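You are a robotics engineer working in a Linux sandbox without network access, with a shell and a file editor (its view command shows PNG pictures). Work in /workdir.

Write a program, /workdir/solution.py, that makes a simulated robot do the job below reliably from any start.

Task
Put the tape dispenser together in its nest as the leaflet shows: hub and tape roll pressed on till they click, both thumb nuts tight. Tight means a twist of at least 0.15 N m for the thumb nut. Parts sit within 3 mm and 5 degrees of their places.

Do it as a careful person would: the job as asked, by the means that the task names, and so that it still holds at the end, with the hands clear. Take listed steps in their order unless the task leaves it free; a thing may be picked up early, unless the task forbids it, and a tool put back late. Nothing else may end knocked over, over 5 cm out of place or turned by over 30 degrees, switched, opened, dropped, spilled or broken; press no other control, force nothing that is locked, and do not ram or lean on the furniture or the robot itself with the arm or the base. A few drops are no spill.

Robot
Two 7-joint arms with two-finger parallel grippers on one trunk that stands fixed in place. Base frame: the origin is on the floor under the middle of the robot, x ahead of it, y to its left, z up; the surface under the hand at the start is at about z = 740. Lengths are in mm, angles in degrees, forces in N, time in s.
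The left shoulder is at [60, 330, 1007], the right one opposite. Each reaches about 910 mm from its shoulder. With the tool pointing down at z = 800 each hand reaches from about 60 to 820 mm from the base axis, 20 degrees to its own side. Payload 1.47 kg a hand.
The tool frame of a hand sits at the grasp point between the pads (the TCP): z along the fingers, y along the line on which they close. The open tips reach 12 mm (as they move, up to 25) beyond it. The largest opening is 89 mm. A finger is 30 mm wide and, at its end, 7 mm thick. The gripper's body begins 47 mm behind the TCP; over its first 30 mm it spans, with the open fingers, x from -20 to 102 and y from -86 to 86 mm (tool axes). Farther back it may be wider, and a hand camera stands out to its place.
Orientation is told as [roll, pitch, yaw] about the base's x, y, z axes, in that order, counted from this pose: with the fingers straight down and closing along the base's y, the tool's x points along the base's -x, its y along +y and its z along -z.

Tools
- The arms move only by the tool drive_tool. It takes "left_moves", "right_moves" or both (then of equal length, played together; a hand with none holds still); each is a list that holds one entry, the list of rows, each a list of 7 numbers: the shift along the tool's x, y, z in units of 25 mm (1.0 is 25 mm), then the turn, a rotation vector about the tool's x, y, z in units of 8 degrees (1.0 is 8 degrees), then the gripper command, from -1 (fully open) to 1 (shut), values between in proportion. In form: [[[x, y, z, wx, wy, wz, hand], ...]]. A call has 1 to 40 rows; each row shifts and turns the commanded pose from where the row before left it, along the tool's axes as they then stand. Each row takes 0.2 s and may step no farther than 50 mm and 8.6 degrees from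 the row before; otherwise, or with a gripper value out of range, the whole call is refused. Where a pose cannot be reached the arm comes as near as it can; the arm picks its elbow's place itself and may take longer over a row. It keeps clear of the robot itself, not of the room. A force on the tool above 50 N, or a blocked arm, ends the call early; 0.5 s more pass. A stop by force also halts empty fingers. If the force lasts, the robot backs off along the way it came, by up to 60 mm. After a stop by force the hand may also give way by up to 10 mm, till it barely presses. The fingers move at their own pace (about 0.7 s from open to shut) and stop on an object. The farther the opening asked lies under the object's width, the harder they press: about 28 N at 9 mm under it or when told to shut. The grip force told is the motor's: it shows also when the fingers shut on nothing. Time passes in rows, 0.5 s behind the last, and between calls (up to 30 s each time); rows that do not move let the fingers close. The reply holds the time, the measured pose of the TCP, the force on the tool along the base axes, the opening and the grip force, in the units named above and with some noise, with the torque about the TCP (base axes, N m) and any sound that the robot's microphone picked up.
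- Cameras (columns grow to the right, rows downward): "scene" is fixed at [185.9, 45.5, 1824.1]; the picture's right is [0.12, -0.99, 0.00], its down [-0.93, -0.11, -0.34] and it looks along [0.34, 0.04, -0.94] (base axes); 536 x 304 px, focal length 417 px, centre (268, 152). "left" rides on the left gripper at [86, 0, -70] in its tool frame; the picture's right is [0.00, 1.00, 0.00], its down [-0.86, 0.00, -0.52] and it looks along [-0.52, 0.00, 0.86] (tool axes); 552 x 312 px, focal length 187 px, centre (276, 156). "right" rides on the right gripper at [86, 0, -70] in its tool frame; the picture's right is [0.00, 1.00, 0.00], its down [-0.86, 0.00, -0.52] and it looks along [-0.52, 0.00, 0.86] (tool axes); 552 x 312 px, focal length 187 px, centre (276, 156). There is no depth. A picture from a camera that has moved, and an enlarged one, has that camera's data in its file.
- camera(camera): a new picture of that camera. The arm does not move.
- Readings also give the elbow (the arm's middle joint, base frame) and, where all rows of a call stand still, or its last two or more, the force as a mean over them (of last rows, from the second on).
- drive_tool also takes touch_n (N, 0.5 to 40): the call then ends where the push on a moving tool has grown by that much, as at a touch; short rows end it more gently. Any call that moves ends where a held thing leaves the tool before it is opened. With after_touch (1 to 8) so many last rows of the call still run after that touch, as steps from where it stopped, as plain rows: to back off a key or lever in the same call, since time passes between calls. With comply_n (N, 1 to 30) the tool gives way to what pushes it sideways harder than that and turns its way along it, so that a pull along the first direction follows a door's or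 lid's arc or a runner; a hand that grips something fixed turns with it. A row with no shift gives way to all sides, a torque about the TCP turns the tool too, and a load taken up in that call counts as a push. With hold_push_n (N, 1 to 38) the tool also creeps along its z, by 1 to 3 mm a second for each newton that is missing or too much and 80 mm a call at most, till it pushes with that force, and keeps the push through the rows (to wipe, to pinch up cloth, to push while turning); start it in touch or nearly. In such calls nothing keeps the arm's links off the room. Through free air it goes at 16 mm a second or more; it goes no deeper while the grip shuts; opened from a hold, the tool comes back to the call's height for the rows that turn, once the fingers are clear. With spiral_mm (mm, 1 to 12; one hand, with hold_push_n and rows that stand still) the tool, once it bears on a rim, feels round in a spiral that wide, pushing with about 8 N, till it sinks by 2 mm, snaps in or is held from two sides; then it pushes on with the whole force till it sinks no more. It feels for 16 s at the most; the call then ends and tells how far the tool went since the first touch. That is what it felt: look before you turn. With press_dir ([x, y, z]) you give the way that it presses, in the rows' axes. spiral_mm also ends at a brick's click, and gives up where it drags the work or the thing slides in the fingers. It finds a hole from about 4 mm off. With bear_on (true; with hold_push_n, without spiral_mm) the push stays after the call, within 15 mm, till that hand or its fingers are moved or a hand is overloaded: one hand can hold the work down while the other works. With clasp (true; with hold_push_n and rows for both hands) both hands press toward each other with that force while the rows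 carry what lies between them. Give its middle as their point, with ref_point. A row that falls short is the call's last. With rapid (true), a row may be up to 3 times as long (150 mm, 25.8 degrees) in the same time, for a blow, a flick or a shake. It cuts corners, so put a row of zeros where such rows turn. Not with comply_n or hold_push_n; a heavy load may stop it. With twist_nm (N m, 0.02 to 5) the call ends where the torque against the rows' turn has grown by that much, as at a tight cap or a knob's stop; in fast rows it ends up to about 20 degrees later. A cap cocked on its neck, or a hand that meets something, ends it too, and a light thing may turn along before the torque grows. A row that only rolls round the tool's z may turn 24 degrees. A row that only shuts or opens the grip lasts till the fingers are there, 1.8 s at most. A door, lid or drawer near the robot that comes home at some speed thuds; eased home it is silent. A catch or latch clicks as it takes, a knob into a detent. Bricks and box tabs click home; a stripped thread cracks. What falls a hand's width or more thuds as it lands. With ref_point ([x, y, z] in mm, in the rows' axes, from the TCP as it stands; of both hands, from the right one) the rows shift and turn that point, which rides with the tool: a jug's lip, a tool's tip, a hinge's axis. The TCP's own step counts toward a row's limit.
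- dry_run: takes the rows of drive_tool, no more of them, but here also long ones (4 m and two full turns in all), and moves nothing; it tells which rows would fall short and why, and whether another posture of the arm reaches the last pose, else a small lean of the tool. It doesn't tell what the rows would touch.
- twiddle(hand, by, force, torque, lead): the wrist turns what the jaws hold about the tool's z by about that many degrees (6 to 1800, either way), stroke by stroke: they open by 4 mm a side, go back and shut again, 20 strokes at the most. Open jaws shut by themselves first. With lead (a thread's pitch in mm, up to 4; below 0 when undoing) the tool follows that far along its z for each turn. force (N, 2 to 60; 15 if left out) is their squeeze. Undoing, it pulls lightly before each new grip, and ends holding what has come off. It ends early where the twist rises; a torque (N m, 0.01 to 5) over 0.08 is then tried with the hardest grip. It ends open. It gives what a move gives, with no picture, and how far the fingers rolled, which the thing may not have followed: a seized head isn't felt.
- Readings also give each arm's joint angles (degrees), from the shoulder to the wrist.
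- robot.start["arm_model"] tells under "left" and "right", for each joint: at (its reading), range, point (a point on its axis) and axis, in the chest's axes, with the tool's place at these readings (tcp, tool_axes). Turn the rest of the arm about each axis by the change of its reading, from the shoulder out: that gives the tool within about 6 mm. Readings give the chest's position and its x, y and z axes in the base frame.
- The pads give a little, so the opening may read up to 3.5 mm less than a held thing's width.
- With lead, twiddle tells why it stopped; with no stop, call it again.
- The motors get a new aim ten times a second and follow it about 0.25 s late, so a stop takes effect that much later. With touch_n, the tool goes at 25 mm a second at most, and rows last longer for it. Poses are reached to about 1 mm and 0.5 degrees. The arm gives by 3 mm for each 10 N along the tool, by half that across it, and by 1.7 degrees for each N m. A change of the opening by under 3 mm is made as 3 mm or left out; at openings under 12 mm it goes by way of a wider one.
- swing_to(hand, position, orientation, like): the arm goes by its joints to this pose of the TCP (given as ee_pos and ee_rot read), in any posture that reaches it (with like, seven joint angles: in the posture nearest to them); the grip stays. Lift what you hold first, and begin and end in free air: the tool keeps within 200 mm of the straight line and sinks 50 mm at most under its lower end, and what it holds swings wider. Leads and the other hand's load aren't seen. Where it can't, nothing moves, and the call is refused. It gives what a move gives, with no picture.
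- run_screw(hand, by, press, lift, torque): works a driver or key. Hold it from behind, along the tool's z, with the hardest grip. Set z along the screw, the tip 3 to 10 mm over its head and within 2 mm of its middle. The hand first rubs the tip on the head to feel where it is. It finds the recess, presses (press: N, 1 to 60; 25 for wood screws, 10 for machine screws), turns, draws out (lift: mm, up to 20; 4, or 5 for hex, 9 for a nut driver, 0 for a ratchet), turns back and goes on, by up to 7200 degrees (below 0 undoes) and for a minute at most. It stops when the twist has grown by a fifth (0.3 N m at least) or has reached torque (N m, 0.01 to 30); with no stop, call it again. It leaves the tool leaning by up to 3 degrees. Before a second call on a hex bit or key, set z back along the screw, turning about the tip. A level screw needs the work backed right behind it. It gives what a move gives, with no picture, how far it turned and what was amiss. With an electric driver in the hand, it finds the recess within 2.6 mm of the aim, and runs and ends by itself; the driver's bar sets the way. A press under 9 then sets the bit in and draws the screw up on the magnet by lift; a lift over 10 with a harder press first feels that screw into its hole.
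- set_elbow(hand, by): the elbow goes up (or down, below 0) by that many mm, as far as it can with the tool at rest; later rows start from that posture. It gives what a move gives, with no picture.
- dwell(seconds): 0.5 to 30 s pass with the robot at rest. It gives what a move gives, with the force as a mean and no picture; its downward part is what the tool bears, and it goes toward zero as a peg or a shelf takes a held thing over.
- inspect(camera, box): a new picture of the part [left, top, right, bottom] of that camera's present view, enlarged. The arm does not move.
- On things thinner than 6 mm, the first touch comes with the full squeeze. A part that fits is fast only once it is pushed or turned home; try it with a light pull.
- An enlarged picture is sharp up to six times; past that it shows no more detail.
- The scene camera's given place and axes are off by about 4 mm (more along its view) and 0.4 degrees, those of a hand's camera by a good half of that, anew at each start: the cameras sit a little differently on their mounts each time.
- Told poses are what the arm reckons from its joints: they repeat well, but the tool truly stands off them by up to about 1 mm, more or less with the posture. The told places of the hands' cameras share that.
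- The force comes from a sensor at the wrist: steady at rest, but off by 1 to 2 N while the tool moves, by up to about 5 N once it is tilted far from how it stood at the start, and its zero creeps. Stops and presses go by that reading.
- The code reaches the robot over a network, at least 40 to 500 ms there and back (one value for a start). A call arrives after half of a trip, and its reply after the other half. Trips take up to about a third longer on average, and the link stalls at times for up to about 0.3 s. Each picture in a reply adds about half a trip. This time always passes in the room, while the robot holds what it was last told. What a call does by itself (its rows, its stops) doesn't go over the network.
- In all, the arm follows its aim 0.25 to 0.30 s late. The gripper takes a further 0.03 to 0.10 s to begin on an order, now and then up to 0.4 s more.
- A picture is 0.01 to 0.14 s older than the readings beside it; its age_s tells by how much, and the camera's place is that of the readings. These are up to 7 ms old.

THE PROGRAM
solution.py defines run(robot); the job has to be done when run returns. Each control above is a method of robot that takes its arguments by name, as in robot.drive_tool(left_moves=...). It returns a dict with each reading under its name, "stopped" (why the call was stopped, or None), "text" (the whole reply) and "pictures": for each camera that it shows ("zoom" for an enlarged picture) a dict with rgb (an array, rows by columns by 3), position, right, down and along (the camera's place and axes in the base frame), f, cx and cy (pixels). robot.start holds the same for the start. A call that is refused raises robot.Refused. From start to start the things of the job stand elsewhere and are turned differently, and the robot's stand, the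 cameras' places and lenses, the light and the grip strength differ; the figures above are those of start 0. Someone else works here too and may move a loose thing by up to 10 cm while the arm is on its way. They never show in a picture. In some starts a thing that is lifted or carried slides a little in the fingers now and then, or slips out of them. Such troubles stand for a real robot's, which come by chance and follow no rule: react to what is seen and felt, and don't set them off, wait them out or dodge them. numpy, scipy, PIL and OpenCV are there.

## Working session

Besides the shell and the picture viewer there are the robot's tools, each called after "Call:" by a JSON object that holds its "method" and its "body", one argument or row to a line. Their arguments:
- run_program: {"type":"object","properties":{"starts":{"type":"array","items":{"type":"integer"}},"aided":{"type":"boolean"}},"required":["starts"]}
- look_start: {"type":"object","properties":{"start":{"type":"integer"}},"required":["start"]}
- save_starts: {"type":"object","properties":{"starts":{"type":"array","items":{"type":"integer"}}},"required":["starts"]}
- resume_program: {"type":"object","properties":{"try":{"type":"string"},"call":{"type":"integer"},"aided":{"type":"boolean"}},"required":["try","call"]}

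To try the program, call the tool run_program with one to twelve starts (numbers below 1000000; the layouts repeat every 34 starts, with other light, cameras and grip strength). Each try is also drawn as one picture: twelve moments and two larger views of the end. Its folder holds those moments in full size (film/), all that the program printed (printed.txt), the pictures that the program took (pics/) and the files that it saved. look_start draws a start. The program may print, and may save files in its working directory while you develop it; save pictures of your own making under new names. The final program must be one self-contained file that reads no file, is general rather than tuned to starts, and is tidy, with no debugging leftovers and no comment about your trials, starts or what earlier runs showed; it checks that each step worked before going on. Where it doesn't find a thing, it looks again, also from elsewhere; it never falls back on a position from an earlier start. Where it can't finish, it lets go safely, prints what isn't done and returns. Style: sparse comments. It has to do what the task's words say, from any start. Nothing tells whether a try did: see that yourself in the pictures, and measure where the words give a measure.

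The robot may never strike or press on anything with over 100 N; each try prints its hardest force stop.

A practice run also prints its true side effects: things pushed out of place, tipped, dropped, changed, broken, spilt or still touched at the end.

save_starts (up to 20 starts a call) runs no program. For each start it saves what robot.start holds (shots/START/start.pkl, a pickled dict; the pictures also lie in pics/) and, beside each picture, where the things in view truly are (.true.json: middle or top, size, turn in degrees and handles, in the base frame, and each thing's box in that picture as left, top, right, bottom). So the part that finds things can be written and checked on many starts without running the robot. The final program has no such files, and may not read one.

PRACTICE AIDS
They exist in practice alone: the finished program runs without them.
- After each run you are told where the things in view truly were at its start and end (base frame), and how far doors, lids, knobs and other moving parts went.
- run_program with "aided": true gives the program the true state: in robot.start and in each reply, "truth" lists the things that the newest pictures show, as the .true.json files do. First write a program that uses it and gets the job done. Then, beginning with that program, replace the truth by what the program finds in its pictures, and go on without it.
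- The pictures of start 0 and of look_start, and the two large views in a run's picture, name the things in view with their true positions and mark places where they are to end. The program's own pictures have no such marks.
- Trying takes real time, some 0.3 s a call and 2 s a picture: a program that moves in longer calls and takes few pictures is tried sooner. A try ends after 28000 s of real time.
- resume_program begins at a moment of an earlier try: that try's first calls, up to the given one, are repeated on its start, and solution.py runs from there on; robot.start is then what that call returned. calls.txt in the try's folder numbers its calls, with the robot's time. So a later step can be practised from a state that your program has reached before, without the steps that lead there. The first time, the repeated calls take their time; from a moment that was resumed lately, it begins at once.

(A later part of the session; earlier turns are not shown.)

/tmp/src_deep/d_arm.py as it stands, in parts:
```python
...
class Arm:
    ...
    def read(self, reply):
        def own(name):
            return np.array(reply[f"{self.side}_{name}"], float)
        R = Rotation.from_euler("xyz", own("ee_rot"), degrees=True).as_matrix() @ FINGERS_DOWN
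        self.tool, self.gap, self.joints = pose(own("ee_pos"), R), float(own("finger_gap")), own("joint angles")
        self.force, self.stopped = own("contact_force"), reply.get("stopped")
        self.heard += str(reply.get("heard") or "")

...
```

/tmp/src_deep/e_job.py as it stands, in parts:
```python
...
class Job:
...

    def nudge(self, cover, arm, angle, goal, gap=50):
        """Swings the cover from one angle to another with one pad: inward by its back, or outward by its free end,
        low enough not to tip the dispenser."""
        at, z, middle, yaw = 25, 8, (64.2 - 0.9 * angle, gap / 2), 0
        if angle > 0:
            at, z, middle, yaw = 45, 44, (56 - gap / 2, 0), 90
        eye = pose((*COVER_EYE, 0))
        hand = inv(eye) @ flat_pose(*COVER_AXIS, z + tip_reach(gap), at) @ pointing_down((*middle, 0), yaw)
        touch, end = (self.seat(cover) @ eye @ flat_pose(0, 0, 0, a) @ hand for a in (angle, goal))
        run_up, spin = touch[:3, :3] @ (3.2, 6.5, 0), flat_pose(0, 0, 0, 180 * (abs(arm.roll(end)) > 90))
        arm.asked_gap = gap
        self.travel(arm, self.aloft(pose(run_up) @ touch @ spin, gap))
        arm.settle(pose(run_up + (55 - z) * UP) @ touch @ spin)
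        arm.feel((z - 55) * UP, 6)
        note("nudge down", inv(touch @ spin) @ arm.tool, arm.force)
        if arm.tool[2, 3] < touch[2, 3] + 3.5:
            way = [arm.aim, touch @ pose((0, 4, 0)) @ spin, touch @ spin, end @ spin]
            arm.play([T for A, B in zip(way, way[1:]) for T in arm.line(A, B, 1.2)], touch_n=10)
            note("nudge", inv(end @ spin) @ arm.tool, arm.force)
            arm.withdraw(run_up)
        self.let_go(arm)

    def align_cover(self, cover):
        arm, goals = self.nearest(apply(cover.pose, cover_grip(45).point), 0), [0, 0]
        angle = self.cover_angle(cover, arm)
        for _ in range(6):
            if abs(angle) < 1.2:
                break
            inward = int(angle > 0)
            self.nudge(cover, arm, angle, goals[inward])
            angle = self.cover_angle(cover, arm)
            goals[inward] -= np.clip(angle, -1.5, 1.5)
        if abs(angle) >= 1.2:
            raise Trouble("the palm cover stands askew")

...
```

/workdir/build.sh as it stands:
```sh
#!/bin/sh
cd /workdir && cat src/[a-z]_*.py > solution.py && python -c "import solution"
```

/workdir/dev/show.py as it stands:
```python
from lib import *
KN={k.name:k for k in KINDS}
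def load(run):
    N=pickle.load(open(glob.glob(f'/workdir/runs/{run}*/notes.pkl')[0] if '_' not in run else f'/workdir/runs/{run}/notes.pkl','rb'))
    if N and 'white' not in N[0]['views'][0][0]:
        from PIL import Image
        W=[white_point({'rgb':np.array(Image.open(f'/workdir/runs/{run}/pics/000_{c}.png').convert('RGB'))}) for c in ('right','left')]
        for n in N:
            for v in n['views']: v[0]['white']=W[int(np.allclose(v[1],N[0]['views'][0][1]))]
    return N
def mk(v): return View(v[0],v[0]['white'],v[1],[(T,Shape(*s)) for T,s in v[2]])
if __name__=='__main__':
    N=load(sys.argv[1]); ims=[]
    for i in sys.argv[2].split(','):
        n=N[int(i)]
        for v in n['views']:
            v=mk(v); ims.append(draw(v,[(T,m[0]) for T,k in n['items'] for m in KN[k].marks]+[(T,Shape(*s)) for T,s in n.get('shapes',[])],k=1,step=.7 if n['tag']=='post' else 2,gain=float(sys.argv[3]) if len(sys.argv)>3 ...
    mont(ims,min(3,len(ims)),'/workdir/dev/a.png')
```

```bash
cd /workdir; ls -lt dev | head -40; cat dev/mkres.py; cat dev/head_v.py
```

```text
total 13464
-rw-r--r-- 1 agent agent  453783 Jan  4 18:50 a.png
-rw-r--r-- 1 agent agent    2007 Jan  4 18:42 tilt4.py
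-rw-r--r-- 1 agent agent     970 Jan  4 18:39 tilt3.py
-rw-r--r-- 1 agent agent    1071 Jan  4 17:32 head_v.py
-rw-r--r-- 1 agent agent    1033 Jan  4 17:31 nb.py
-rw-r--r-- 1 agent agent     834 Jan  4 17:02 tail_probe.py
-rw-r--r-- 1 agent agent    2336 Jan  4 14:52 head_w.py
-rw-r--r-- 1 agent agent     840 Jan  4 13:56 ramp.py
-rw-r--r-- 1 agent agent    1413 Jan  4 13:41 lp.py
-rw-r--r-- 1 agent agent  872426 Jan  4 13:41 b.png
-rw-r--r-- 1 agent agent    1796 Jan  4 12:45 head_z.py
-rw-r--r-- 1 agent agent     963 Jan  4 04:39 two3.py
-rw-r--r-- 1 agent agent    1429 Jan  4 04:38 two2.py
-rw-r--r-- 1 agent agent     427 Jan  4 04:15 sv.py
-rw-r--r-- 1 agent agent     764 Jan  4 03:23 edge.py
-rw-r--r-- 1 agent agent     450 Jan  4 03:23 strip.py
-rw-r--r-- 1 agent agent    4814 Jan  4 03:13 head_y.py
-rw-r--r-- 1 agent agent    1538 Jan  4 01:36 two.py
-rw-r--r-- 1 agent agent     789 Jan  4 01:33 body_lift.py
-rw-r--r-- 1 agent agent    1661 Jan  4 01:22 head_t.py
-rw-r--r-- 1 agent agent    1193 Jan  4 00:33 body_b.py
-rw-r--r-- 1 agent agent    1088 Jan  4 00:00 head_x.py
-rw-r--r-- 1 agent agent    1128 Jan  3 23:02 tail_true.py
-rw-r--r-- 1 agent agent    1307 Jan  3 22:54 tail_noplate.py
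-rwxr-xr-x 1 agent agent     152 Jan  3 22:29 e2.sh
-rw-r--r-- 1 agent agent    1538 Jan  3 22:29 exp2.py
-rw-r--r-- 1 agent agent    1460 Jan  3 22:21 exp_twist.py
-rw-r--r-- 1 agent agent     398 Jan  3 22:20 body_leaf.py
-rw-r--r-- 1 agent agent    1862 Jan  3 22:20 tilt2.py
-rw-r--r-- 1 agent agent    1890 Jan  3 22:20 tilt.py
-rw-r--r-- 1 agent agent     723 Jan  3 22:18 body_press.py
-rw-r--r-- 1 agent agent     344 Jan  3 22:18 side.py
-rw-r--r-- 1 agent agent     869 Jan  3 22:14 body_side.py
-rw-r--r-- 1 agent agent     762 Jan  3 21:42 tw.py
-rw-r--r-- 1 agent agent     933 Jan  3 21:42 body_swap.py
-rw-r--r-- 1 agent agent    1016 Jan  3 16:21 mkres.py
-rw-r--r-- 1 agent agent     827 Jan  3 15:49 t29.py
-rw-r--r-- 1 agent agent     718 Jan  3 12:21 t28.py
-rw-r--r-- 1 agent agent    1154 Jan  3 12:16 t27.py
"""usage: mkres.py RUN body.py : appends a resume harness (everything fitted) to solution.py"""
from show import *
import base64,zlib,subprocess
run=sys.argv[1]; s=pickle.load(open('/workdir/shots/0/start.pkl','rb'))
log=open(f'/workdir/runs/{run}/log.txt').read()
import re
mounts={m[1]:[float(x) for x in m[2].split()] for m in re.finditer(r'# calibrated (\w+) \[(.*?)\]',log)}
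m=re.search(r'# calibrated left.*<(\S+) (\S+) .* (\S+)>',log); nest=[float(x) for x in m.groups()]
subprocess.run('/workdir/build.sh')
open('/workdir/solution.py','a').write(f'''
def _run(robot):
    robot.start=dict(robot.start); robot.start["arm_model"]={s['arm_model']!r}
    robot.start["pictures"]={{side:robot.camera(camera=side)["pictures"][side] for side in ("left","right")}}
    job=Job(robot)
    for arm in job.arms: arm.mount[:]={mounts!r}[arm.side]
    job.nest.pose=flat_pose({nest[0]},{nest[1]},740,{nest[2]}); job.nest.fitted=True
    for t in job.parts: t.pose=job.seat(t); t.fitted=True
'''+open(sys.argv[2]).read())
    job.leaflet = apply(flat_pose(815, job.nest.pose[1, 3] - 20, 740, 0), LEAFLET)
    A, B = job.parts[-2:]
    arm = min(job.arms, key=lambda a: np.linalg.norm(a.tool[:3, 3] - B.middle))
    for a in job.arms:
        if a is not arm: a.aim = a.home
    def tr():
        t = robot.camera(camera=arm.side)['truth']
        f = next((x for x in t if 'frame' in x['name']), None); p = next(x for x in t if x['name'] == 'side plate')
        n = min((x for x in t if x['name'] == 'thumb nut'), key=lambda x: np.hypot(*(x['centre'][:2] - arm.tool[:2, 3])))
        c = next((x for x in t if 'cover' in x['name']), None)
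        return 'n%d p%d/%d c%s' % (n['yaw'] - p['yaw'], p['tilt'], p['centre'][2] - 800, c and int(c['yaw'] - p['yaw']))
    def fine(seq):
        start = arm.aim; arm.jaws(0); o = [tr()]
        for step in seq:
            arm.play([arm.aim @ flat_pose(0, 0, 0, step)])
            o.append(round(100 * float([l for l in _LOG if '_moves' in l][-1].split('] [')[3].split(']')[0].split(',')[2])))
        print(*o, tr()); arm.jaws(27); arm.move(start)
```

```bash
cd /workdir; for r in 068_start180 010_start38; do echo == $r; grep -n twiddle runs/$r/log.txt | cut -c1-600 | head -12; done; awk '/for t in job.parts: t.pose=job.seat/{f=1;next} f' runs/068_start180/solution.py | tail -25; cat runs/068_start180/printed.txt | cut -c1-400 | head -20; echo; cat dev/body_press.py; cat dev/body_swap.py
```

```text
== 068_start180
16:5 twiddle hand=right by=200 force=60 torque=0.20 lead=1 -> t=827.7 [631.1,57.9,841.3] [0.1,-0.3,113.1] [-0.2,-0.1,-0.8] [0.01,-0.04,0.0] 34.3 [42.4,54.6,-15.7,57.2,13.9,69.8,95.1] | fingers rolled: 151.0 / strokes: 3 / stopped: the twist at the wrist rose to the torque asked for
27:7 twiddle hand=right by=200 force=60 torque=0.30 lead=1 -> t=840.4 [631.0,57.1,840.8] [0.0,-0.4,93.6] [-0.3,0.1,-0.3] [-0.02,-0.07,0.01] 34.3 [43.9,54.6,-18.6,57.9,16.5,69.6,113.4] | fingers rolled: 10.0 / strokes: 2 / stopped: the twist at the wrist rose to the torque asked for
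38:9 twiddle hand=right by=200 force=60 torque=0.50 lead=1 -> t=860.8 [631.0,58.1,840.9] [0.2,-0.4,74.1] [-0.3,0.2,-0.5] [-0.04,-0.06,0.0] 34.1 [44.4,54.9,-19.6,57.6,17.4,69.8,132.6] | fingers rolled: 200.0 / strokes: 2
43:11 twiddle hand=right by=200 force=60 torque=0.50 lead=1 -> t=880.2 [631.3,57.5,840.5] [0.2,-0.5,54.6] [-0.5,0.2,-0.6] [-0.03,-0.07,0.0] 34.8 [45.3,54.9,-21.3,58.1,18.9,69.5,151.4] | fingers rolled: 200.0 / strokes: 2
47:13 twiddle hand=right by=200 force=60 torque=0.50 lead=1 -> t=908.6 [630.9,57.7,840.3] [-0.1,-0.1,-145.4] [-0.5,0.2,-0.7] [-0.03,-0.08,0.0] 34.3 [30.4,53.9,7.0,57.3,-6.0,69.2,2.1] | fingers rolled: 200.0 / strokes: 3
== 010_start38
496:279 twiddle hand=right by=60 lead=1.00 torque=0.20 -> t=392.9 [556.0,93.1,847.6] [-0.1,0.0,135.2] [0.4,0.4,0.0] [-0.06,0.06,0.01] 34.7 [43.8,42.7,-4.8,75.4,3.7,61.9,83.3] | fingers rolled: 60.0 / strokes: 1
502:# twiddled <0.2 -0.6 5.7|-0.1 0.2 -59.8> [0.40 0.40 0.00]
503:280 twiddle hand=right by=200 lead=1.00 torque=0.20 -> t=409.4 [556.3,93.3,847.0] [-0.4,0.0,114.8] [0.3,0.0,0.0] [-0.01,0.04,0.0] 34.7 [46.2,42.7,-8.2,75.9,6.2,61.4,102.4] | fingers rolled: 200.0 / strokes: 2
507:# twiddled <0.5 -0.6 5.1|0.2 0.2 -80.2> [0.30 0.00 0.00]
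508:281 twiddle hand=right by=720 lead=1.00 torque=0.20 -> t=458.1 [556.3,92.6,847.2] [-1.1,-0.6,114.6] [0.4,0.4,0.1] [-0.07,0.05,0.01] 34.4 [45.4,41.8,-7.2,77.5,5.9,59.8,102.6] | fingers rolled: 720.0 / strokes: 5
513:# twiddled <0.6 -0.9 5.3|0.9 0.8 -80.4> [0.40 0.40 0.10]
514:282 twiddle hand=right by=1800 lead=1.00 torque=0.20 -> t=517.8 [556.7,93.4,846.2] [-0.8,-1.2,53.9] [0.3,0.4,-0.1] [-0.07,0.05,0.01] 34.4 [53.4,43.2,-18.4,77.2,13.8,60.4,159.2] | fingers rolled: 960.0 / strokes: 6
521:# twiddled <0.8 -0.4 4.3|0.6 1.4 -141.1> [0.30 0.40 -0.10]
522:283 twiddle hand=right by=1800 lead=1.00 torque=0.20 -> t=551.0 [556.4,93.7,846.6] [-0.2,1.9,-148.0] [0.4,0.3,-0.2] [-0.05,0.06,0.02] 34.4 [32.8,41.7,10.9,78.3,-8.5,58.8,13.2] | fingers rolled: 252.0 / strokes: 4 / stopped: the twist at the wrist rose to the torque asked for
528:# twiddled <1.8 1.0 4.7|-0.0 -1.7 17.0> [0.40 0.30 -0.20]
529:284 twiddle hand=right by=1800 lead=1.00 torque=0.20 -> t=565.2 [557.2,92.8,846.9] [0.1,1.9,-147.8] [0.4,0.5,0.1] [-0.09,0.07,0.0] 34.4 [32.9,41.8,10.7,78.2,-8.7,59.0,13.0] | fingers rolled: 47.0 / strokes: 2 / stopped: the twist at the wrist rose to the torque asked for
535:# twiddled <2.4 -0.3 5.0|-0.3 -1.7 17.2> [0.40 0.50 0.10]
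    job.leaflet = apply(flat_pose(815, 20, 740, 0), LEAFLET)
    arm = min(job.arms, key=lambda a: a.tool[2, 3]); other = job.arms[arm is job.arms[0]]
    first = arm.tool.copy(); st = {'s': 0}
    def truth():
        t = robot.camera(camera=arm.side)['truth']
        n = min((x for x in t if x['name'] == 'thumb nut'), key=lambda x: np.hypot(*(x['centre'][:2] - first[:2, 3])))
        st['s'] += (st.get('y', n['yaw']) - n['yaw'] + 150) % 360 - 150; st['y'] = n['yaw']
        return '%d%s' % (st['s'], str([(x['tilt'], int(x['centre'][2]) - 800) for x in t if x['name'] == 'side plate']).replace(' ', '')[1:-1])
    def turn_by(n, step):
        arm.jaws(0); o = []
        for i in range(n):
            arm.play([arm.aim @ flat_pose(0, 0, a / 360, a) for a in steps(0, step, 4 if abs(step) < 30 else 20)[1:]])
            tq = robot.dwell(seconds=0.5)[arm.side + '_wrist_torque'][2]
            o.append('%s:%d' % (truth(), round(100 * tq)))
        arm.jaws(27); arm.play([first @ flat_pose(0, 0, 0, a) for a in steps(n * step, 0, 22)]); print(*o)
    arm.asked_gap = 27; truth()
    first = raised(first, 3); arm.move(first @ flat_pose(0,0,0,60))
    for i in range(5):
        r = robot.twiddle(hand=arm.side, by=200, force=60, torque=(0.2, 0.3, 0.5, 0.5, 0.5)[i], lead=1)
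        print(truth(), r['t'], r[arm.side + '_ee_pos'], [l for l in r['text'].splitlines() if not l.startswith(('left', 'right', 't:', 'chest', 'truth', 'stops so far'))])
165(3,15) 827.7 [631.1, 57.9, 841.3] ['fingers rolled: 151.0', 'strokes: 3', 'stopped: the twist at the wrist rose to the torque asked for']
181(4,15) 840.4 [631.0, 57.1, 840.8] ['fingers rolled: 10.0', 'strokes: 2', 'stopped: the twist at the wrist rose to the torque asked for']
220(4,15) 860.8 [631.0, 58.1, 840.9] ['fingers rolled: 200.0', 'strokes: 2']
232(5,15) 880.2 [631.3, 57.5, 840.5] ['fingers rolled: 200.0', 'strokes: 2']
240(5,15) 908.6 [630.9, 57.7, 840.3] ['fingers rolled: 200.0', 'strokes: 3']

    job.leaflet = apply(flat_pose(815, 20, 740, 0), LEAFLET)
    arm = job.arms[1]
    def tilt():
        return [(x['tilt'], x['centre'], x['foot_top_z']) for x in robot.camera(camera='right')['truth'] if x['name'] == 'side plate']
    job.let_go(arm)
    top = apply(job.plate.pose, (*RIB_MIDDLE, 13))
    T = pointing_down(top + tip_reach(0) * UP, -25)
    job.travel(arm, job.aloft(T)); arm.jaws(0); arm.settle(raised(T, 6)); arm.feel(-8 * UP, 3, 2)
    for f in (5, 10, 20, 30):
        arm.play([arm.aim] * 5, hold_push_n=f, bear_on=True)
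        print(f, arm.force, arm.tool[2, 3].round(1), tilt())
    arm.withdraw(12 * UP); print(tilt())
    for s in (2, 10, 30):
        robot.dwell(seconds=s); print(s, tilt())
    a, b = job.parts[-2:]
    for t, p in zip((b, a), ((599, -257), (748, -317.6))):
        t.pose, t.fitted = flat_pose(*p, 740, 0), False
    job.things[1].pose = flat_pose(708.6, -126.5, 740, 90)
    job.leaflet = apply(flat_pose(815, 20, 740, 0), LEAFLET)
    play = Arm.play
    st = {}
    def play2(self, poses, **k):
        r = play(self, poses, **k)
        if 'twist_nm' in k:
            t = robot.camera(camera=self.side).get('truth') or []
            n = min((x for x in t if x['name'] == 'thumb nut'), key=lambda x: np.hypot(*(x['centre'][:2] - self.tool[:2, 3])))
            pl = [(x['centre'][2], x['tilt'], x['foot_top_z']) for x in t if x['name'] == 'side plate']
            note('TRUE', n['yaw'], (st.get('y', 0) - n['yaw'] + 90) % 360 - 90, n['centre'][2], n['foot_top_z'], pl); st['y'] = n['yaw']
        return r
    Arm.play = play2
    for t in (b, a):
        job.persist(job.install, t)
    job.park()
```

View /workdir/dev/a.png

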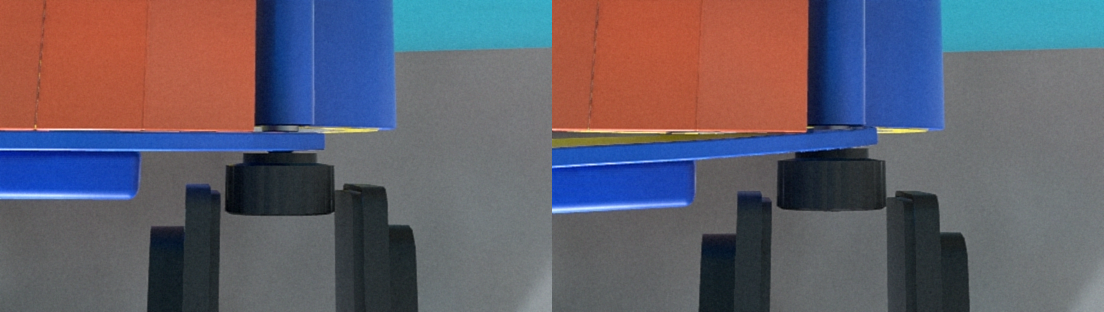

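```bash
cd /workdir; for n in 086 087 088 089 090 091 092 093 094 095; do r=$(ls -d runs/${n}_*); echo "== $r $(head -c 0 /dev/null)"; head -c 900 $r/printed.txt; echo; done
```

```text
== runs/086_start180 
1900(1,16):2
1990(1,16):-2
2020(1,16):-2
2049(1,16):-1
2079(2,16):-2
2109(2,16):-1
2139(3,16):-3
2169(3,16):-2
2199(3,16):-2
2229(4,17):-2
2259(4,17):5
2286(4,17):8

== runs/087_start180 
2141(2,15):1
2153(2,15):-16 2135(3,16):-4
2149(3,15):12 2163(2,15):1 2166(3,15):13
2166(3,16):19 2166(3,16):30 2166(3,16):13
2166(3,16):21 2166(3,16):30 2166(3,16):13
2176(4,15):2
2147(3,15):-3 2129(4,15):-1
2143(4,15):2 2157(3,15):4 2170(3,15):7
2184(3,15):7 2198(3,15):7 2212(3,15):10
2223(3,16):14 2236(3,16):14 2249(2,16):18
2252(2,15):12 2264(2,16):17 2269(2,16):16

== runs/088_start180 
2106(2,15):-2
True
12.1
-35 [12, 16, 13]
True [632.2  59.4 841.6]
2106(1,15)
hold [-0.3 -0.2 -3.4] [582.   89.9 842.8] 2106(2,17)
2115(2,17):1 2125(2,17):3 2135(2,17):1
2145(2,17):2 2155(2,17):3 2165(2,17):1
2175(2,17):0 2185(2,17):3 2195(2,17):2
2205(2,17):2 2215(2,17):2 2224(2,17):1
2234(2,16):4 2244(2,17):1 2254(2,17):4

== runs/089_start180 
(0, 2, 0) [ 0.3 -2.3  0.4] d0/8 s1/36; 
2089(1,16):-1
2101(2,16):-2 2113(2,16):0 2125(3,16):0 2137(3,16):1 2149(4,16):-1 2161(4,16):0
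2173(4,16):1 2185(4,16):0 2197(3,16):0 2209(3,16):-2 2221(4,16):2
2112(4,16):3
1990(3,16):2
(0, -2, 0) [-0.2  1.2  0.5] d0/8 s1/36; 
2090(1,16):1
2102(2,16):-1 2114(2,16):0 2126(3,16):-1 2138(3,16):-2 2150(3,16):-3 2162(4,16):-1
2174(4,16):1 2186(4,16):-2 2198(3,16):-1 2210(3,16):-1 2222(4,16):2
2112(4,16):4
1990(2,16):3
(2, 0, 0) [-3.6  0.1  1.5] d0/9 s0/36; 
2089(1,16):-1
2102(2,16):-2 2114(2,16):-2 2125(3,16):-3 2137(3,16):0 2149(3,16):-2 2161(3,16):-1
2173(4,16):0 2185(4,16):1 2197(3,16):-1 2209(3,16):4 2221(4,16):3
2112(4,16):3
1989(3,16):4
(-2, 0, 0) [ 0.7 -0.3 -0.9] d0/8 s1/36; 
2090(1,16):0
2103(2,16):-2 2115(2,16):0 2126(2,16):-1 2138(3,16):-1 2150(3,16):-1 2162(3,16):1
2174(4,16):1 2186(4,16):1 2198(3,16):0 2210(3,16):0 2222(4,17):2
2113(4,16):2

== runs/090_start180 
2120(2,16):0
2250(4,17):0
2180(4,16):3
2110(4,16):3
2119(3,16):-1 2128(3,16):0 2137(3,16):-1
2146(3,16):0 2155(4,16):0 2164(4,16):-2
2173(4,16):0 2182(4,16):-2 2192(4,16):-1
2201(3,16):-2 2210(3,16):1 2219(4,16):1
2228(4,17):1 2237(4,17):2 2246(4,17):2

== runs/091_start180 
2110(0,-54):0
2120(0,-54):0 2130(0,-54):1 2140(0,-54):6 2150(0,-54):11 2160(0,-54):15 2161(0,-54):35
2161(0,-54):25 2161(0,-54):11 2161(0,-54):28 2161(0,-54):22 2161(0,-54):12 2161(0,-54):36

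== runs/092_start180 
1900(1,16):2
1810(1,16):3
1720(1,16):3
1720(1,16)
hold [ 0.2  0.1 -1.2] [582.9  89.4 842.3] 1720(1,17)
1735(1,17):-2 1750(1,17):-2
1765(1,17):-3 1780(1,17):-2
1795(1,17):-2 1810(1,17):-2
1825(1,17):-2 1840(1,17):-2
1855(1,17):1 1870(1,17):-2
1885(1,17):-4 1900(1,17):-2
1915(1,17):-2 1930(1,17):0
1945(1,17):-2 1960(1,17):-3
1975(1,17):-2 1989(1,17):-1
2005(1,17):-2 2020(1,17):-2
2035(1,17):-1 2050(1,17):0
2065(1,17):-3 2080(1,17):-1
2095(1,17):-1 2110(1,17):-2
2125(1,17):0 2140(2,17):2
2155(2,17):1 2168(2,17):5
2183(2,17):4 2197(3,17):4

== runs/093_start180 
(0, 0, -1, 0, 0, 0) [-0.9 -0.9  1.9] [ 0.2  -0.21  0.  ] d0/9 s3/37 2203(3,17):4 2209(3,17):4 2214(3,17):5
(0, 0, -2, -2, 0, 0) [-0.1 -0.   2.9] [ 0.29 -0.19  0.05] d1/10 s2/37 2219(3,17):7 2225(3,17):7 2231(3,17):8
(0, 0, -3, -4, 0, 0) [ 0.4 -0.1  4.8] [ 0.32 -0.19  0.02] d1/9 s3/37 2232(3,17):7 2234(3,17):9 2240(3,17):11
(0, 0, -5, -4, 0, 0) [-1.1 -2.4  7.8] [ 0.15 -0.23  0.06] d0/9 s3/37 2240(3,17):9 2241(3,17):8 2242(3,17):8
(0, 0, -5, -6, 0, 0) [-0.5 -1.6  8.2] [ 0.28 -0.22  0.07] d1/9 s3/37 2242(4,17):0 2242(4,17):-1 2242(3,17):1
(0, 0, -1, 0, 0, 0) [-1.2 -1.2 -3.1] [ 0.02 -0.04  0.04] d1/10 s4/39 2240(4,19):-3 2239(4,19):-5 2239(4,19):-3 2238(4,19):-6 2237(4,19):-7

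== runs/094_start180 

== runs/095_start180 
250 the left arm was stopped: stopped in row 2 (left hand): the force on the tool changed by as much as was asked (hand on the other arm); the commanded pose now lies on the row's line, as far along as the tool got
```

```bash
cd /workdir; for n in 086 090; do r=$(ls -d runs/${n}_*); echo "== $r"; tail -14 $r/solution.py | cut -c1-220; done; grep -l "bear_on=True" runs/0[6-9]*/log.txt runs/1[01]*start180/log.txt | tr '\n' ' '
```

```text
== runs/086_start180
        print('hold', np.round(L.force - f0, 1), np.round(L.tool[:3, 3], 1), truth())
    def side_cam(arm, target, h, d):
        eye = np.array(target) - d * np.array([np.cos(np.radians(h)), np.sin(np.radians(h)), 0])
        T = pointing_down(eye, h + 180, -38) @ pose(-arm.eye[:3, 3])
        arm.move(job.aloft(T)); arm.lower(T)
    L, R = job.arms
    R.asked_gap = 27
    first = pointing_down(R.tool[:3, 3] + 3 * UP, 65)
    R.move(first)
    st.update(s=1990, arm=R, first=first); truth()
    side_cam(L, (631, 58, 812), 250, 260)
    def snap(): L.look(np.array([(631, 58, 814.)]))
    turn_by(1, -90); snap(); turn_by(1, 90); snap()
    for _ in range(10): turn_by(1, 30); snap()
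== runs/090_start180
        print('hold', np.round(L.force - f0, 1), np.round(L.tool[:3, 3], 1), truth())
    def side_cam(arm, target, h, d):
        eye = np.array(target) - d * np.array([np.cos(np.radians(h)), np.sin(np.radians(h)), 0])
        T = pointing_down(eye, h + 180, -38) @ pose(-arm.eye[:3, 3])
        arm.move(job.aloft(T)); arm.lower(T)
    L, R = job.arms
    R.asked_gap = 27
    first = pointing_down(R.tool[:3, 3] + 3 * UP, 65)
    R.move(first)
    st.update(s=1990, arm=R, first=first); truth()
    side_cam(L, (631, 58, 812), 250, 260)
    def snap(): L.look(np.array([(631, 58, 814.)]))
    snap(); turn_by(1, 130); turn_by(1, 130); snap(); turn_by(1, -70); snap(); turn_by(1, -70); snap()
    for _ in range(5): turn_by(3, 9); snap()
runs/062_start174/log.txt runs/062_start175/log.txt runs/062_start176/log.txt runs/062_start177/log.txt runs/062_start178/log.txt runs/062_start179/log.txt runs/064_start180/log.txt runs/065_start180/log.txt runs/066_start180/log.txt runs/067_start180/log.txt runs/105_start180/log.txt runs/109_start180/log.txt 
```

```bash
cd /workdir; for n in 101 102 103 104 105 106 107 108 109 110 111; do r=$(ls -d runs/${n}_*); echo "== $r"; head -c 800 $r/printed.txt; echo; done; for n in 105 109; do r=$(ls -d runs/${n}_*); echo "== $r"; tail -22 $r/solution.py | cut -c1-200; done
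```

```text
== runs/101_start180
2026(1,16):-1
2070(1,16):-1
2080(1,16):1 2090(1,16):2 2100(1,16):0 2110(1,16):0
2118(1,16):-1 2126(1,16):0 2134(1,16):0 2142(2,16):-1
2148(2,16):1 2154(2,16):2 2160(2,16):0 2166(2,16):-1 2171(2,15):22 2171(2,15):16
2171(2,15):19 2171(2,15):12 2171(2,15):26

== runs/102_start180
2116(2,15):-1
2116(2,15)>2134(2,15) 0.12 6N | 2133(2,15)>2149(2,15) 0.17 6N | 2148(2,15)>2164(2,15) 0.12 7N | 2164(2,15)>2180(2,15) 0.12 7N | 2179(2,15)>2194(2,15) 0.1 7N | 2193(2,15)>2208(2,15) 0.14 6N | 2209(4,15):14 2212(3,16):14 2214(4,15):11 2215(4,15):11
2212(4,15):-4 2209(4,16):-3 2207(4,15):-3

== runs/103_start180
2119(2,16):-1
2119(2,16)
hold [0.1 0.2 2.3] [582.2  87.8 840.7] 2119(5,16)
2129(4,16):-1 2139(4,16):-2 2149(4,16):0
2157(4,16):1 2165(4,16):3 2173(4,16):2
hold [0.1 0.9 2.8] [581.7  87.4 840.7] 2173(4,16)
2165(4,16):-3 2157(4,16):1 2150(4,16):1
2142(4,16):2 2133(4,16):2 2125(4,16):0
2133(4,16):0 2141(4,16):-3 2149(4,16):-2
2157(4,16):0 2165(4,16):0 2173(4,16):2
hold [-0.2 -0.1  2.4] [583.2  87.8 841.9] 2173(3,17)
2165(3,17):0 2157(3,16):0 2149(3,16):1
2141(3,16):-1 2133(3,16):2 2125(3,16):1
2133(3,16):-3 2141(3,16):-2 2149(3,16):1
2157(3,16):1 2165(3,16):-1 2173(3,16):0

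== runs/104_start180
2 0 hold [-1.6 -1.8  6.7] [582.1  89.  840.5] 2119(4,15)
d0/8 s4/35 2132(4,15):-3 2143(3,15):-3 2155(4,15):-1
2 0 hold [ 0.  -0.6 14. ] [581.9  88.8 840.3] 2155(4,15)
d0/8 s4/35 2143(4,15):2
2149(3,15):0 2155(4,15):0
2.5 -1.5 hold [ 0.3 -0.5 14. ] [581.   88.9 839.6] 2155(4,15)
d0/8 s4/35 2143(4,15):1
2149(4,15):0 2155(4,15):1
1.5 3 hold [ 0.   0.  -0.2] [584.2  88.5 843.1] 2155(4,18)
d0/8 s4/38 2143(4,18):1
2149(3,18):0 2155(3,18):-2
1.5 4.5 hold [-0.1  0.   1.6] [584.7  88.  843.8] 2155(4,18)
d0/8 s4/38 2143(4,18):2
2149(4,18):0 2155(4,18):-3
0 4 hold [-0.1 -0.2 -1.2] [585.   88.4 843.4] 2156(4,18)
d0/9 s4/38 2144(4,18):0
2150(4,18):1 2156(4,18):2
4 4 hold [ 0.1 -0.6 -1.5] [583.7  87.2 843.7] 2154(5,18)
d0/9 s5/38 2142(5,18):-3
2148(5,18):0 2154(4,18):2
-2 3 hold [ 0.2 -0.3 -1.6] [585.4 
== runs/105_start180
2026(1,16)
poke [-1.3 -0.6  4. ] 1.3 d0/8 s1/36 -> d0/8 s2/36
2026(2,16)
2070(1,16):-2
2115(1,16):-2
2123(1,16):0 2131(2,16):1 2139(2,16):0 2147(2,16):1 2155(2,16):0 2163(2,16):2 2171(2,15):5
2157(1,15):-20 2143(2,16):3 2129(2,16):2 2115(1,16):-2
2123(1,16):-2 2131(1,16):-1 2139(2,16):2 2147(2,16):0 2155(2,16):2 2163(2,16):0 2171(2,15):5
2157(1,15):-19 2143(2,16):2 2129(2,16):2 2115(1,16):3
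2123(1,16):-1 2130(1,16):-1 2139(2,16):0 2147(2,16):2 2154(2,16):2 2163(2,16):-1 2170(2,15):4

== runs/106_start180
2083(1,16):-2
2139(2,16):-3
2145(2,16):0 2151(2,16):0 2139(2,16):1
at (-69, 4, 69.5) room 0 
at (-96, -8, 61) room 0 
at (-81, 15, 61) room 0 

== runs/107_start180
2116(2,15):-2
at (-81, 15, 61) room 15 False [-0.4 -0.   0.1]
hold [-0.5 -0.4 11.9] [605.1 110.1 837.3] 2116(1,15)
2128(1,15):-1 2140(1,15):0
2148(1,15):-2 2156(1,15):1 2164(1,15):0
2172(2,15):0 2180(2,15):1 2188(2,15):1
2184(2,15):-1 2164(1,15):3
2141(1,15):3
2116(1,15):0
hold [-1.7  0.4 27.4] [605.1 109.9 836.5] 2117(1,15)
2129(1,15):3 2141(1,15):1
2149(1,15):2 2157(1,15):3 2165(1,15):6
2173(1,15):3 2181(1,15):3 2189(1,15):3
2185(1,15):-1 2165(1,15):3
2141(1,15):1
2117(1,16):0
at (-69, 4, 69.5) room 6 False [0.5 0.2 0.9]
hold [-1.3  0.2 10.6] [595.1  98.5 846.6] 2116(2,15)
2128(2,15):-2 2131(2,15):24
2130(2,15):12 2131(2,15):35 2131(2,15):28
2131(2,15):17 2131(2,15):39 2131(2,15):25
2129(2,15):-19 2128(2,15):-25
2128(2,15):-23
2128(2,15):-23
hold [-1.2  0.9 26.4] [594.7  98.5 846.6] 2129
== runs/108_start180
2127(3,16):4
at (-69, 4, 69.5) room 6 False [-0.2 -0.2  0.7]
hold [ 0.1 -0.1  7.1] [594.1  98.1 846.6] 2127(2,15)
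2134(3,15):9 2140(3,15):15 2146(3,15):15
2146(3,15):8 2147(3,15):15
2132(3,15):-3
2119(2,15):2
hold [-1.2  0.5 25. ] [594.2  98.3 846.3] 2120(2,15)
2128(2,15):2 2134(3,15):9 2139(3,15):18
2143(3,15):15 2146(3,15):17
2131(3,15):-6
2117(2,15):-2
2136(3,15):14
2144(3,15):17 2148(3,15):17 2152(3,15):17 2155(3,15):18
2161(3,15):26 2161(3,15):19 2161(3,15):12
2161(3,15):-11 2160(3,15):-22
2164(3,15):6 2168(3,15):8 2172(3,15):7
2170(3,15):-3 2167(4,16):-3 2163(4,16):-4 2161(3,15):-3

== runs/109_start180
2127(3,16):4
2147(3,15):6 2168(3,15):7
poke [-4.2 -3.  10.7] 1.5 d1/9 s2/36 -> d0/8 s3/35
2171(3,15):8 2173(3,15):8
poke [-8.1 -5.7 24.5] 1.6 d2/10 s1/36 -> d0/8 s3/35
2174(4,15):8 2175(4,15):8
2176(4,15):8 2177(4,15):8 2179(4,15):8
2176(4,15):-2 2173(4,15):-2 2170(3,15):-2 2167(3,15):-5 2164(3,15):-3 2161(3,15):-3

== runs/110_start180
2160(3,15)
2164(3,15):5 2168(3,15):7 2172(3,15):7
2173(4,15):7 2175(4,15):9 2178(4,15):8
2180(4,15):6 2184(4,15):7
2183(4,15):-3 2181(4,15):-4 2180(4,15):-1 2178(4,15):-2 2176(4,15):-2 2175(4,15):-1 2173(4,15):-2 2172(4,15):-1
2168(3,15):-4 2165(3,15):-3 2163(3,15):-2 2159(3,15):-3 2156(3,15):-2 2153(3,15):-3

== runs/111_start180
2160(3,15)
2165(3,15):10/6
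at (-69, 4, 69.5) room 6 False [ 0.2 -0.   0.7]
hold [-0.8  0.3  9.9] [595.   98.  846.7] 2165(3,15)
2167(3,15):29/25 2170(3,15):31/25 2172(3,15):35/30
hold [-0.3 -0.5 23.5] [595.   98.1 846.3] 2172(3,15)
2172(3,15):16/15 2173(3,15):28/23 2173(3,15):33/29
hold [-0.8  0.3 34.7] [594.9  98.4 846.1] 2173(3,15)
2173(3,15):13/12 2173(3,15):28/22 2173(3,15):33/27
2174(4,15):11/7 2176(4,15):9/8 2178(4,16):18/10
2176(4,15):-12/-2 2175(4,15):-8/-4 2173(4,15):-5/-2 2171(3,15):-5/-3 2169(3,15):-4/-1 2167(3,15):-7/-3

== runs/105_start180
        T = pose(self.aim[:3, 3] + shift, turn(0.06 * more * np.cross(UP, outward)) @ self.aim[:3, :3])
        return self.play(self.line(self.aim, T, 1.2) + [T] * 2, **push)
    def _bear(self, force):
        force += self.force[2]
        if not self.feel(-8 * UP, 3, 1.5):
            for _ in range(2): self.steer(force - self.force[2], 0.55)
    Arm.steer, Arm.bear = _steer, _bear
    def poke(arm, p, yaw, force):
        job.let_go(arm)
        T = pointing_down(apply(job.frame.pose, p) + tip_reach(0) * UP, yaw)
        arm.move(job.aloft(T)); arm.jaws(0); arm.settle(raised(T, 10)); arm.feel(-14 * UP, 2, 1.5)
        arm.play([arm.aim] * 5, hold_push_n=force, bear_on=True)
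        print('poke', arm.force, round(arm.tool[2, 3] - T[2, 3], 1), plate_truth(arm), end=' -> ')
        arm.withdraw(30 * UP); arm.jaws(OPEN); print(plate_truth(arm))
    R.asked_gap = 27
    first = R.tool.copy(); st.update(s=2026, arm=R, first=first); print(truth())
    poke(R, (*(np.array(RIB_MIDDLE) + PLATE_AT), 69), -25, 4)
    R.move(job.aloft(first)); R.asked_gap = 29; R.settle(raised(first, 16)); R.feel(-16 * UP); print(truth())
    turn_by(1, 45); turn_by(1, 45); turn_by(7, 8)
    for k in range(2):
        st['first'] = first @ flat_pose(0, 0, 0, 56); R.move(st['first']); turn_by(4, -14)
        st['first'] = first; R.move(first); turn_by(7, 8)
== runs/109_start180
    def probe(seq):
        arm, first = st['arm'], st['first']
        arm.jaws(0); o = []
        for step in seq:
            arm.play([arm.aim @ flat_pose(0, 0, a / 360, a) for a in steps(0, step, 4)[1:]])
            tq = robot.dwell(seconds=0.5)[arm.side + '_wrist_torque'][2]
            o.append('%s:%d' % (truth(), round(100 * tq)))
        arm.jaws(27); arm.play([first @ flat_pose(0, 0, 0, a) for a in steps(sum(seq) + 0.01, 0, 22)]); print(*o)
    R.asked_gap = 27
    first = raised(R.tool, 2.5); R.move(first); st.update(s=2003, arm=R, first=first); truth()
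    turn_by(1, 124); turn_by(2, 21)
    first = st['first'] = pointing_down(first[:3, 3], -38)
    def back():
        R.move(job.aloft(first)); R.asked_gap = 29; R.settle(raised(first, 16)); R.feel(-16 * UP)
        s = st['s']; probe((3, 3)); return st['s'] - s < 3
    for f in (10, 25):
        poke(R, (*(np.array(RIB_MIDDLE) + PLATE_AT), 69), -25, f)
        if back(): break
    else:
        c = press_at((-69, 4, 69.5))
        hold(L, 20, c[0]); probe((3, 3, 3)); leave(c)
    probe((4, 4, 4)); probe((-3, -3, -3, -3, -3, -3))
```

```bash
cd /workdir; cat dev/nb.py; tail -5 runs/115_start200/calls.txt | cut -c1-300; ls runs | awk -F_ '$1>=50 && $1<70' | tr '\n' ' '; echo; for r in runs/05[5-9]* runs/06[0-4]* runs/100* runs/116*; do [ -f $r/log.txt ] && python - $r <<'E'
import sys,re
r=sys.argv[1]; L=[(float(m[1]),m[3]) for m in re.finditer(r'# stroke (\S+) (\S+) (\w+)',open(r+'/log.txt').read())]
out=[];cur=[]
for t,f in L:
    if cur and t<cur[-1][0]-500: out.append(cur);cur=[]
    cur.append((t,f))
out.append(cur)
print(r[5:],' | '.join(' '.join('%d%s'%(t,'' if f=='True' else '*') for t,f in c if t>2100) for c in out if c)[:230])
E
done
```

```text
import sys,glob,re
for d in sorted(glob.glob(f'/workdir/runs/{sys.argv[1]}*')):
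    o=[];bear=False;tq=''
    for l in open(d+'/log.txt'):
        if 'twist_nm' in l:
            try: tq=l.split('] [')[3].split(']')[0].split(',')[2]
            except: tq='?'
        if l.startswith('# bear'): bear=True
        elif l.startswith('# stroke'):
            w=l.split()
            if float(w[2])>2050: o.append('%s%d%s'%('b'*bear,float(w[2]),'!' if w[4]=='False' else '(%d)'%round(100*float(tq))))
            bear=False
        elif l.startswith('# first'): o.append(l.split()[2][0]+' |')
        elif l.startswith('# PROBE'): o.append('\n   '+l[2:].strip())
        elif o and l.startswith('# TROUBLE'): o.append('<'+l[10:50].strip()+'>')
        elif o and l.startswith('# cover'): o.append('cov'+re.search(r'(\S+)>',l)[1])
        elif o and l.startswith('# seated'): o.append('seat'+l.split('>')[2].split()[0])
        elif o and l.startswith('# plan disp'): o.append('RESEAT')
    print(d[-12:],' '.join(o).replace(' \n  ',''))
742 1150.8 s inspect
743 1152.8 s drive_tool
744 1153.1 s inspect
745 1157.2 s drive_tool
746 1158.3 s drive_tool
050_start180 051_start180 052_start180 053_start180 054_start180 055_start180 056_start180 057_start180 058_start180 059_start180 060_start180 061_start174 061_start176 061_start178 061_start180 062_start174 062_start175 062_start176 062_start177 062_start178 062_start179 063_start175 064_start180 065_start180 066_start180 067_start180 068_start180 069_start180 
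061_start174 2151* 2155* 2162* 2167* 2171* 2172* | 2150* 2155* 2161* 2165* 2169* 2169*
061_start176 2153* 2156* 2160* 2162* 2165* 2166* | 2146* 2149* 2162 2176 2189 2190*
061_start178 2146* 2153* 2167 2169* 2172* 2174* | 2149* 2151* 2165 2178 2192 2192*
061_start180 2151* 2153* 2167 2169* 2172* 2173* | 2152* 2155* 2169 2183 2197 2198*
062_start174 2105 2165 2171* 2174* 2219 2262 2307 2310* | 2134* 2155* 2199 2244 2289 2290*
062_start175 2160 2255* 2269* 2314 2358 2403 2404* | 2133 2177 2222 2223*
062_start176 2128* 2159 2176* 2182* 2226 2271 2315 2315* | 2140* 2165* 2209 2254 2299 2300*
062_start177 2155* 2185 2260* 2268* 2312 2357 2402 2403* | 2108 2153 2198 2198*
062_start178 2160 2259* 2268* 2313 2358 2403 2405* 2407* 2408* 2452 2497 2542 2542* 2543* 2551* 2596 2641 2686 2687* 2687* 2694* 2739 2784 2829 2830*
062_start179 2113 2174* 2180* 2225 2270 2314 2321* | 2142* 2172* 2216 2261 2305 2306*
064_start180 
116_start201 2153 2178* 2180* 2193 2207 2220 2220* | 2150* 2155* 2179 2202 2226 2249 2270* 2294 2317 2341 2344* 2346* 2347* 2361 2374 2387 2387*
116_start202 2101 2161 2180* 2182* 2196 2209 2223 2223* | 2157* 2165* 2188 2212 2236 2260 2284 2307 2331* 2337* 2344* 2346* 2349* 2353* 2353*
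116_start203 2112 2169 2185* 2186* 2199 2212 2225 2226* | 2146* 2161* 2185 2209 2232 2256 2280 2303 2327 2350* 2369* 2379* 2393 2406 2420 2421*
116_start204 2145 2172* 2173* 2174* 2176* 2178* 2179* | 2143* 2173 2175* 2177* 2201 2225 2249 2272 2296 2314* 2318* 2323* 2336 2350 2363 2364*
116_start205 2152 2165* 2166* 2180 2193 2206* 2207* | 2154* 2169* 2192 2216 2239 2263 2287 2310 2328* 2334* 2341* 2344* 2347* 2350* 2352*
116_start206 2115 2172 2223* 2237* 2251 2264 2277 2278* | 2139* 2145* 2169 2193 2217 2240 2264 2288 2312 2335 2348* 2350* 2353* 2366 2379 2393 2393*
```

```bash
cd /workdir; python - <<'E'
old=open('/tmp/src_112/e_job.py').read(); new=open('/tmp/src_deep/e_job.py').read()
def cut(s): 
    i=s.index('    def nudge('); j=s.index('    def align_cover('); return i,j
i,j=cut(old); k,l=cut(new)
open('/workdir/src/e_job.py','w').write(old[:i]+new[k:l]+old[j:])
E
cp /tmp/src_112/d_arm.py src/; diff -r /tmp/src_112 src; ./build.sh; cat s.sh dev/s.sh 2>/dev/null
```

```text
diff -r /tmp/src_112/e_job.py src/e_job.py
654,655c654,658
<         """Swings the cover from one angle to another with one pad: inward by its back, outward by its free end."""
<         at, middle, yaw = (45, (56 - gap / 2, 0), 90) if angle > 0 else (22.5, (64.9 - 0.9 * angle, gap / 2), 0)
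---
>         """Swings the cover from one angle to another with one pad: inward by its back, or outward by its free end,
>         low enough not to tip the dispenser."""
>         at, z, middle, yaw = 25, 8, (64.2 - 0.9 * angle, gap / 2), 0
>         if angle > 0:
>             at, z, middle, yaw = 45, 44, (56 - gap / 2, 0), 90
657c660
<         hand = inv(eye) @ flat_pose(*COVER_AXIS, 44 + tip_reach(gap), at) @ pointing_down((*middle, 0), yaw)
---
>         hand = inv(eye) @ flat_pose(*COVER_AXIS, z + tip_reach(gap), at) @ pointing_down((*middle, 0), yaw)
659c662
<         run_up, spin = touch[:3, :3] @ (2.5, 4, 0), flat_pose(0, 0, 0, 180 * (abs(arm.roll(end)) > 90))
---
>         run_up, spin = touch[:3, :3] @ (3.2, 6.5, 0), flat_pose(0, 0, 0, 180 * (abs(arm.roll(end)) > 90))
662,663c665,666
<         arm.settle(pose(run_up + 11 * UP) @ touch @ spin)
<         arm.feel(-11 * UP, 6)
---
>         arm.settle(pose(run_up + (55 - z) * UP) @ touch @ spin)
>         arm.feel((z - 55) * UP, 6)
666c669,670
<             arm.play(arm.line(arm.aim, touch @ spin, 2) + arm.line(touch @ spin, end @ spin, 1), touch_n=10)
---
>             way = [arm.aim, touch @ pose((0, 4, 0)) @ spin, touch @ spin, end @ spin]
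>             arm.play([T for A, B in zip(way, way[1:]) for T in arm.line(A, B, 1.2)], touch_n=10)
#!/bin/sh
python /workdir/dev/sum.py "$@" | sed -E 's/(<thud>)? ![a-z]* arm was stopped: DROPPED!/!/g; s/\?{6,}/?+/g' | cut -c1-900
```

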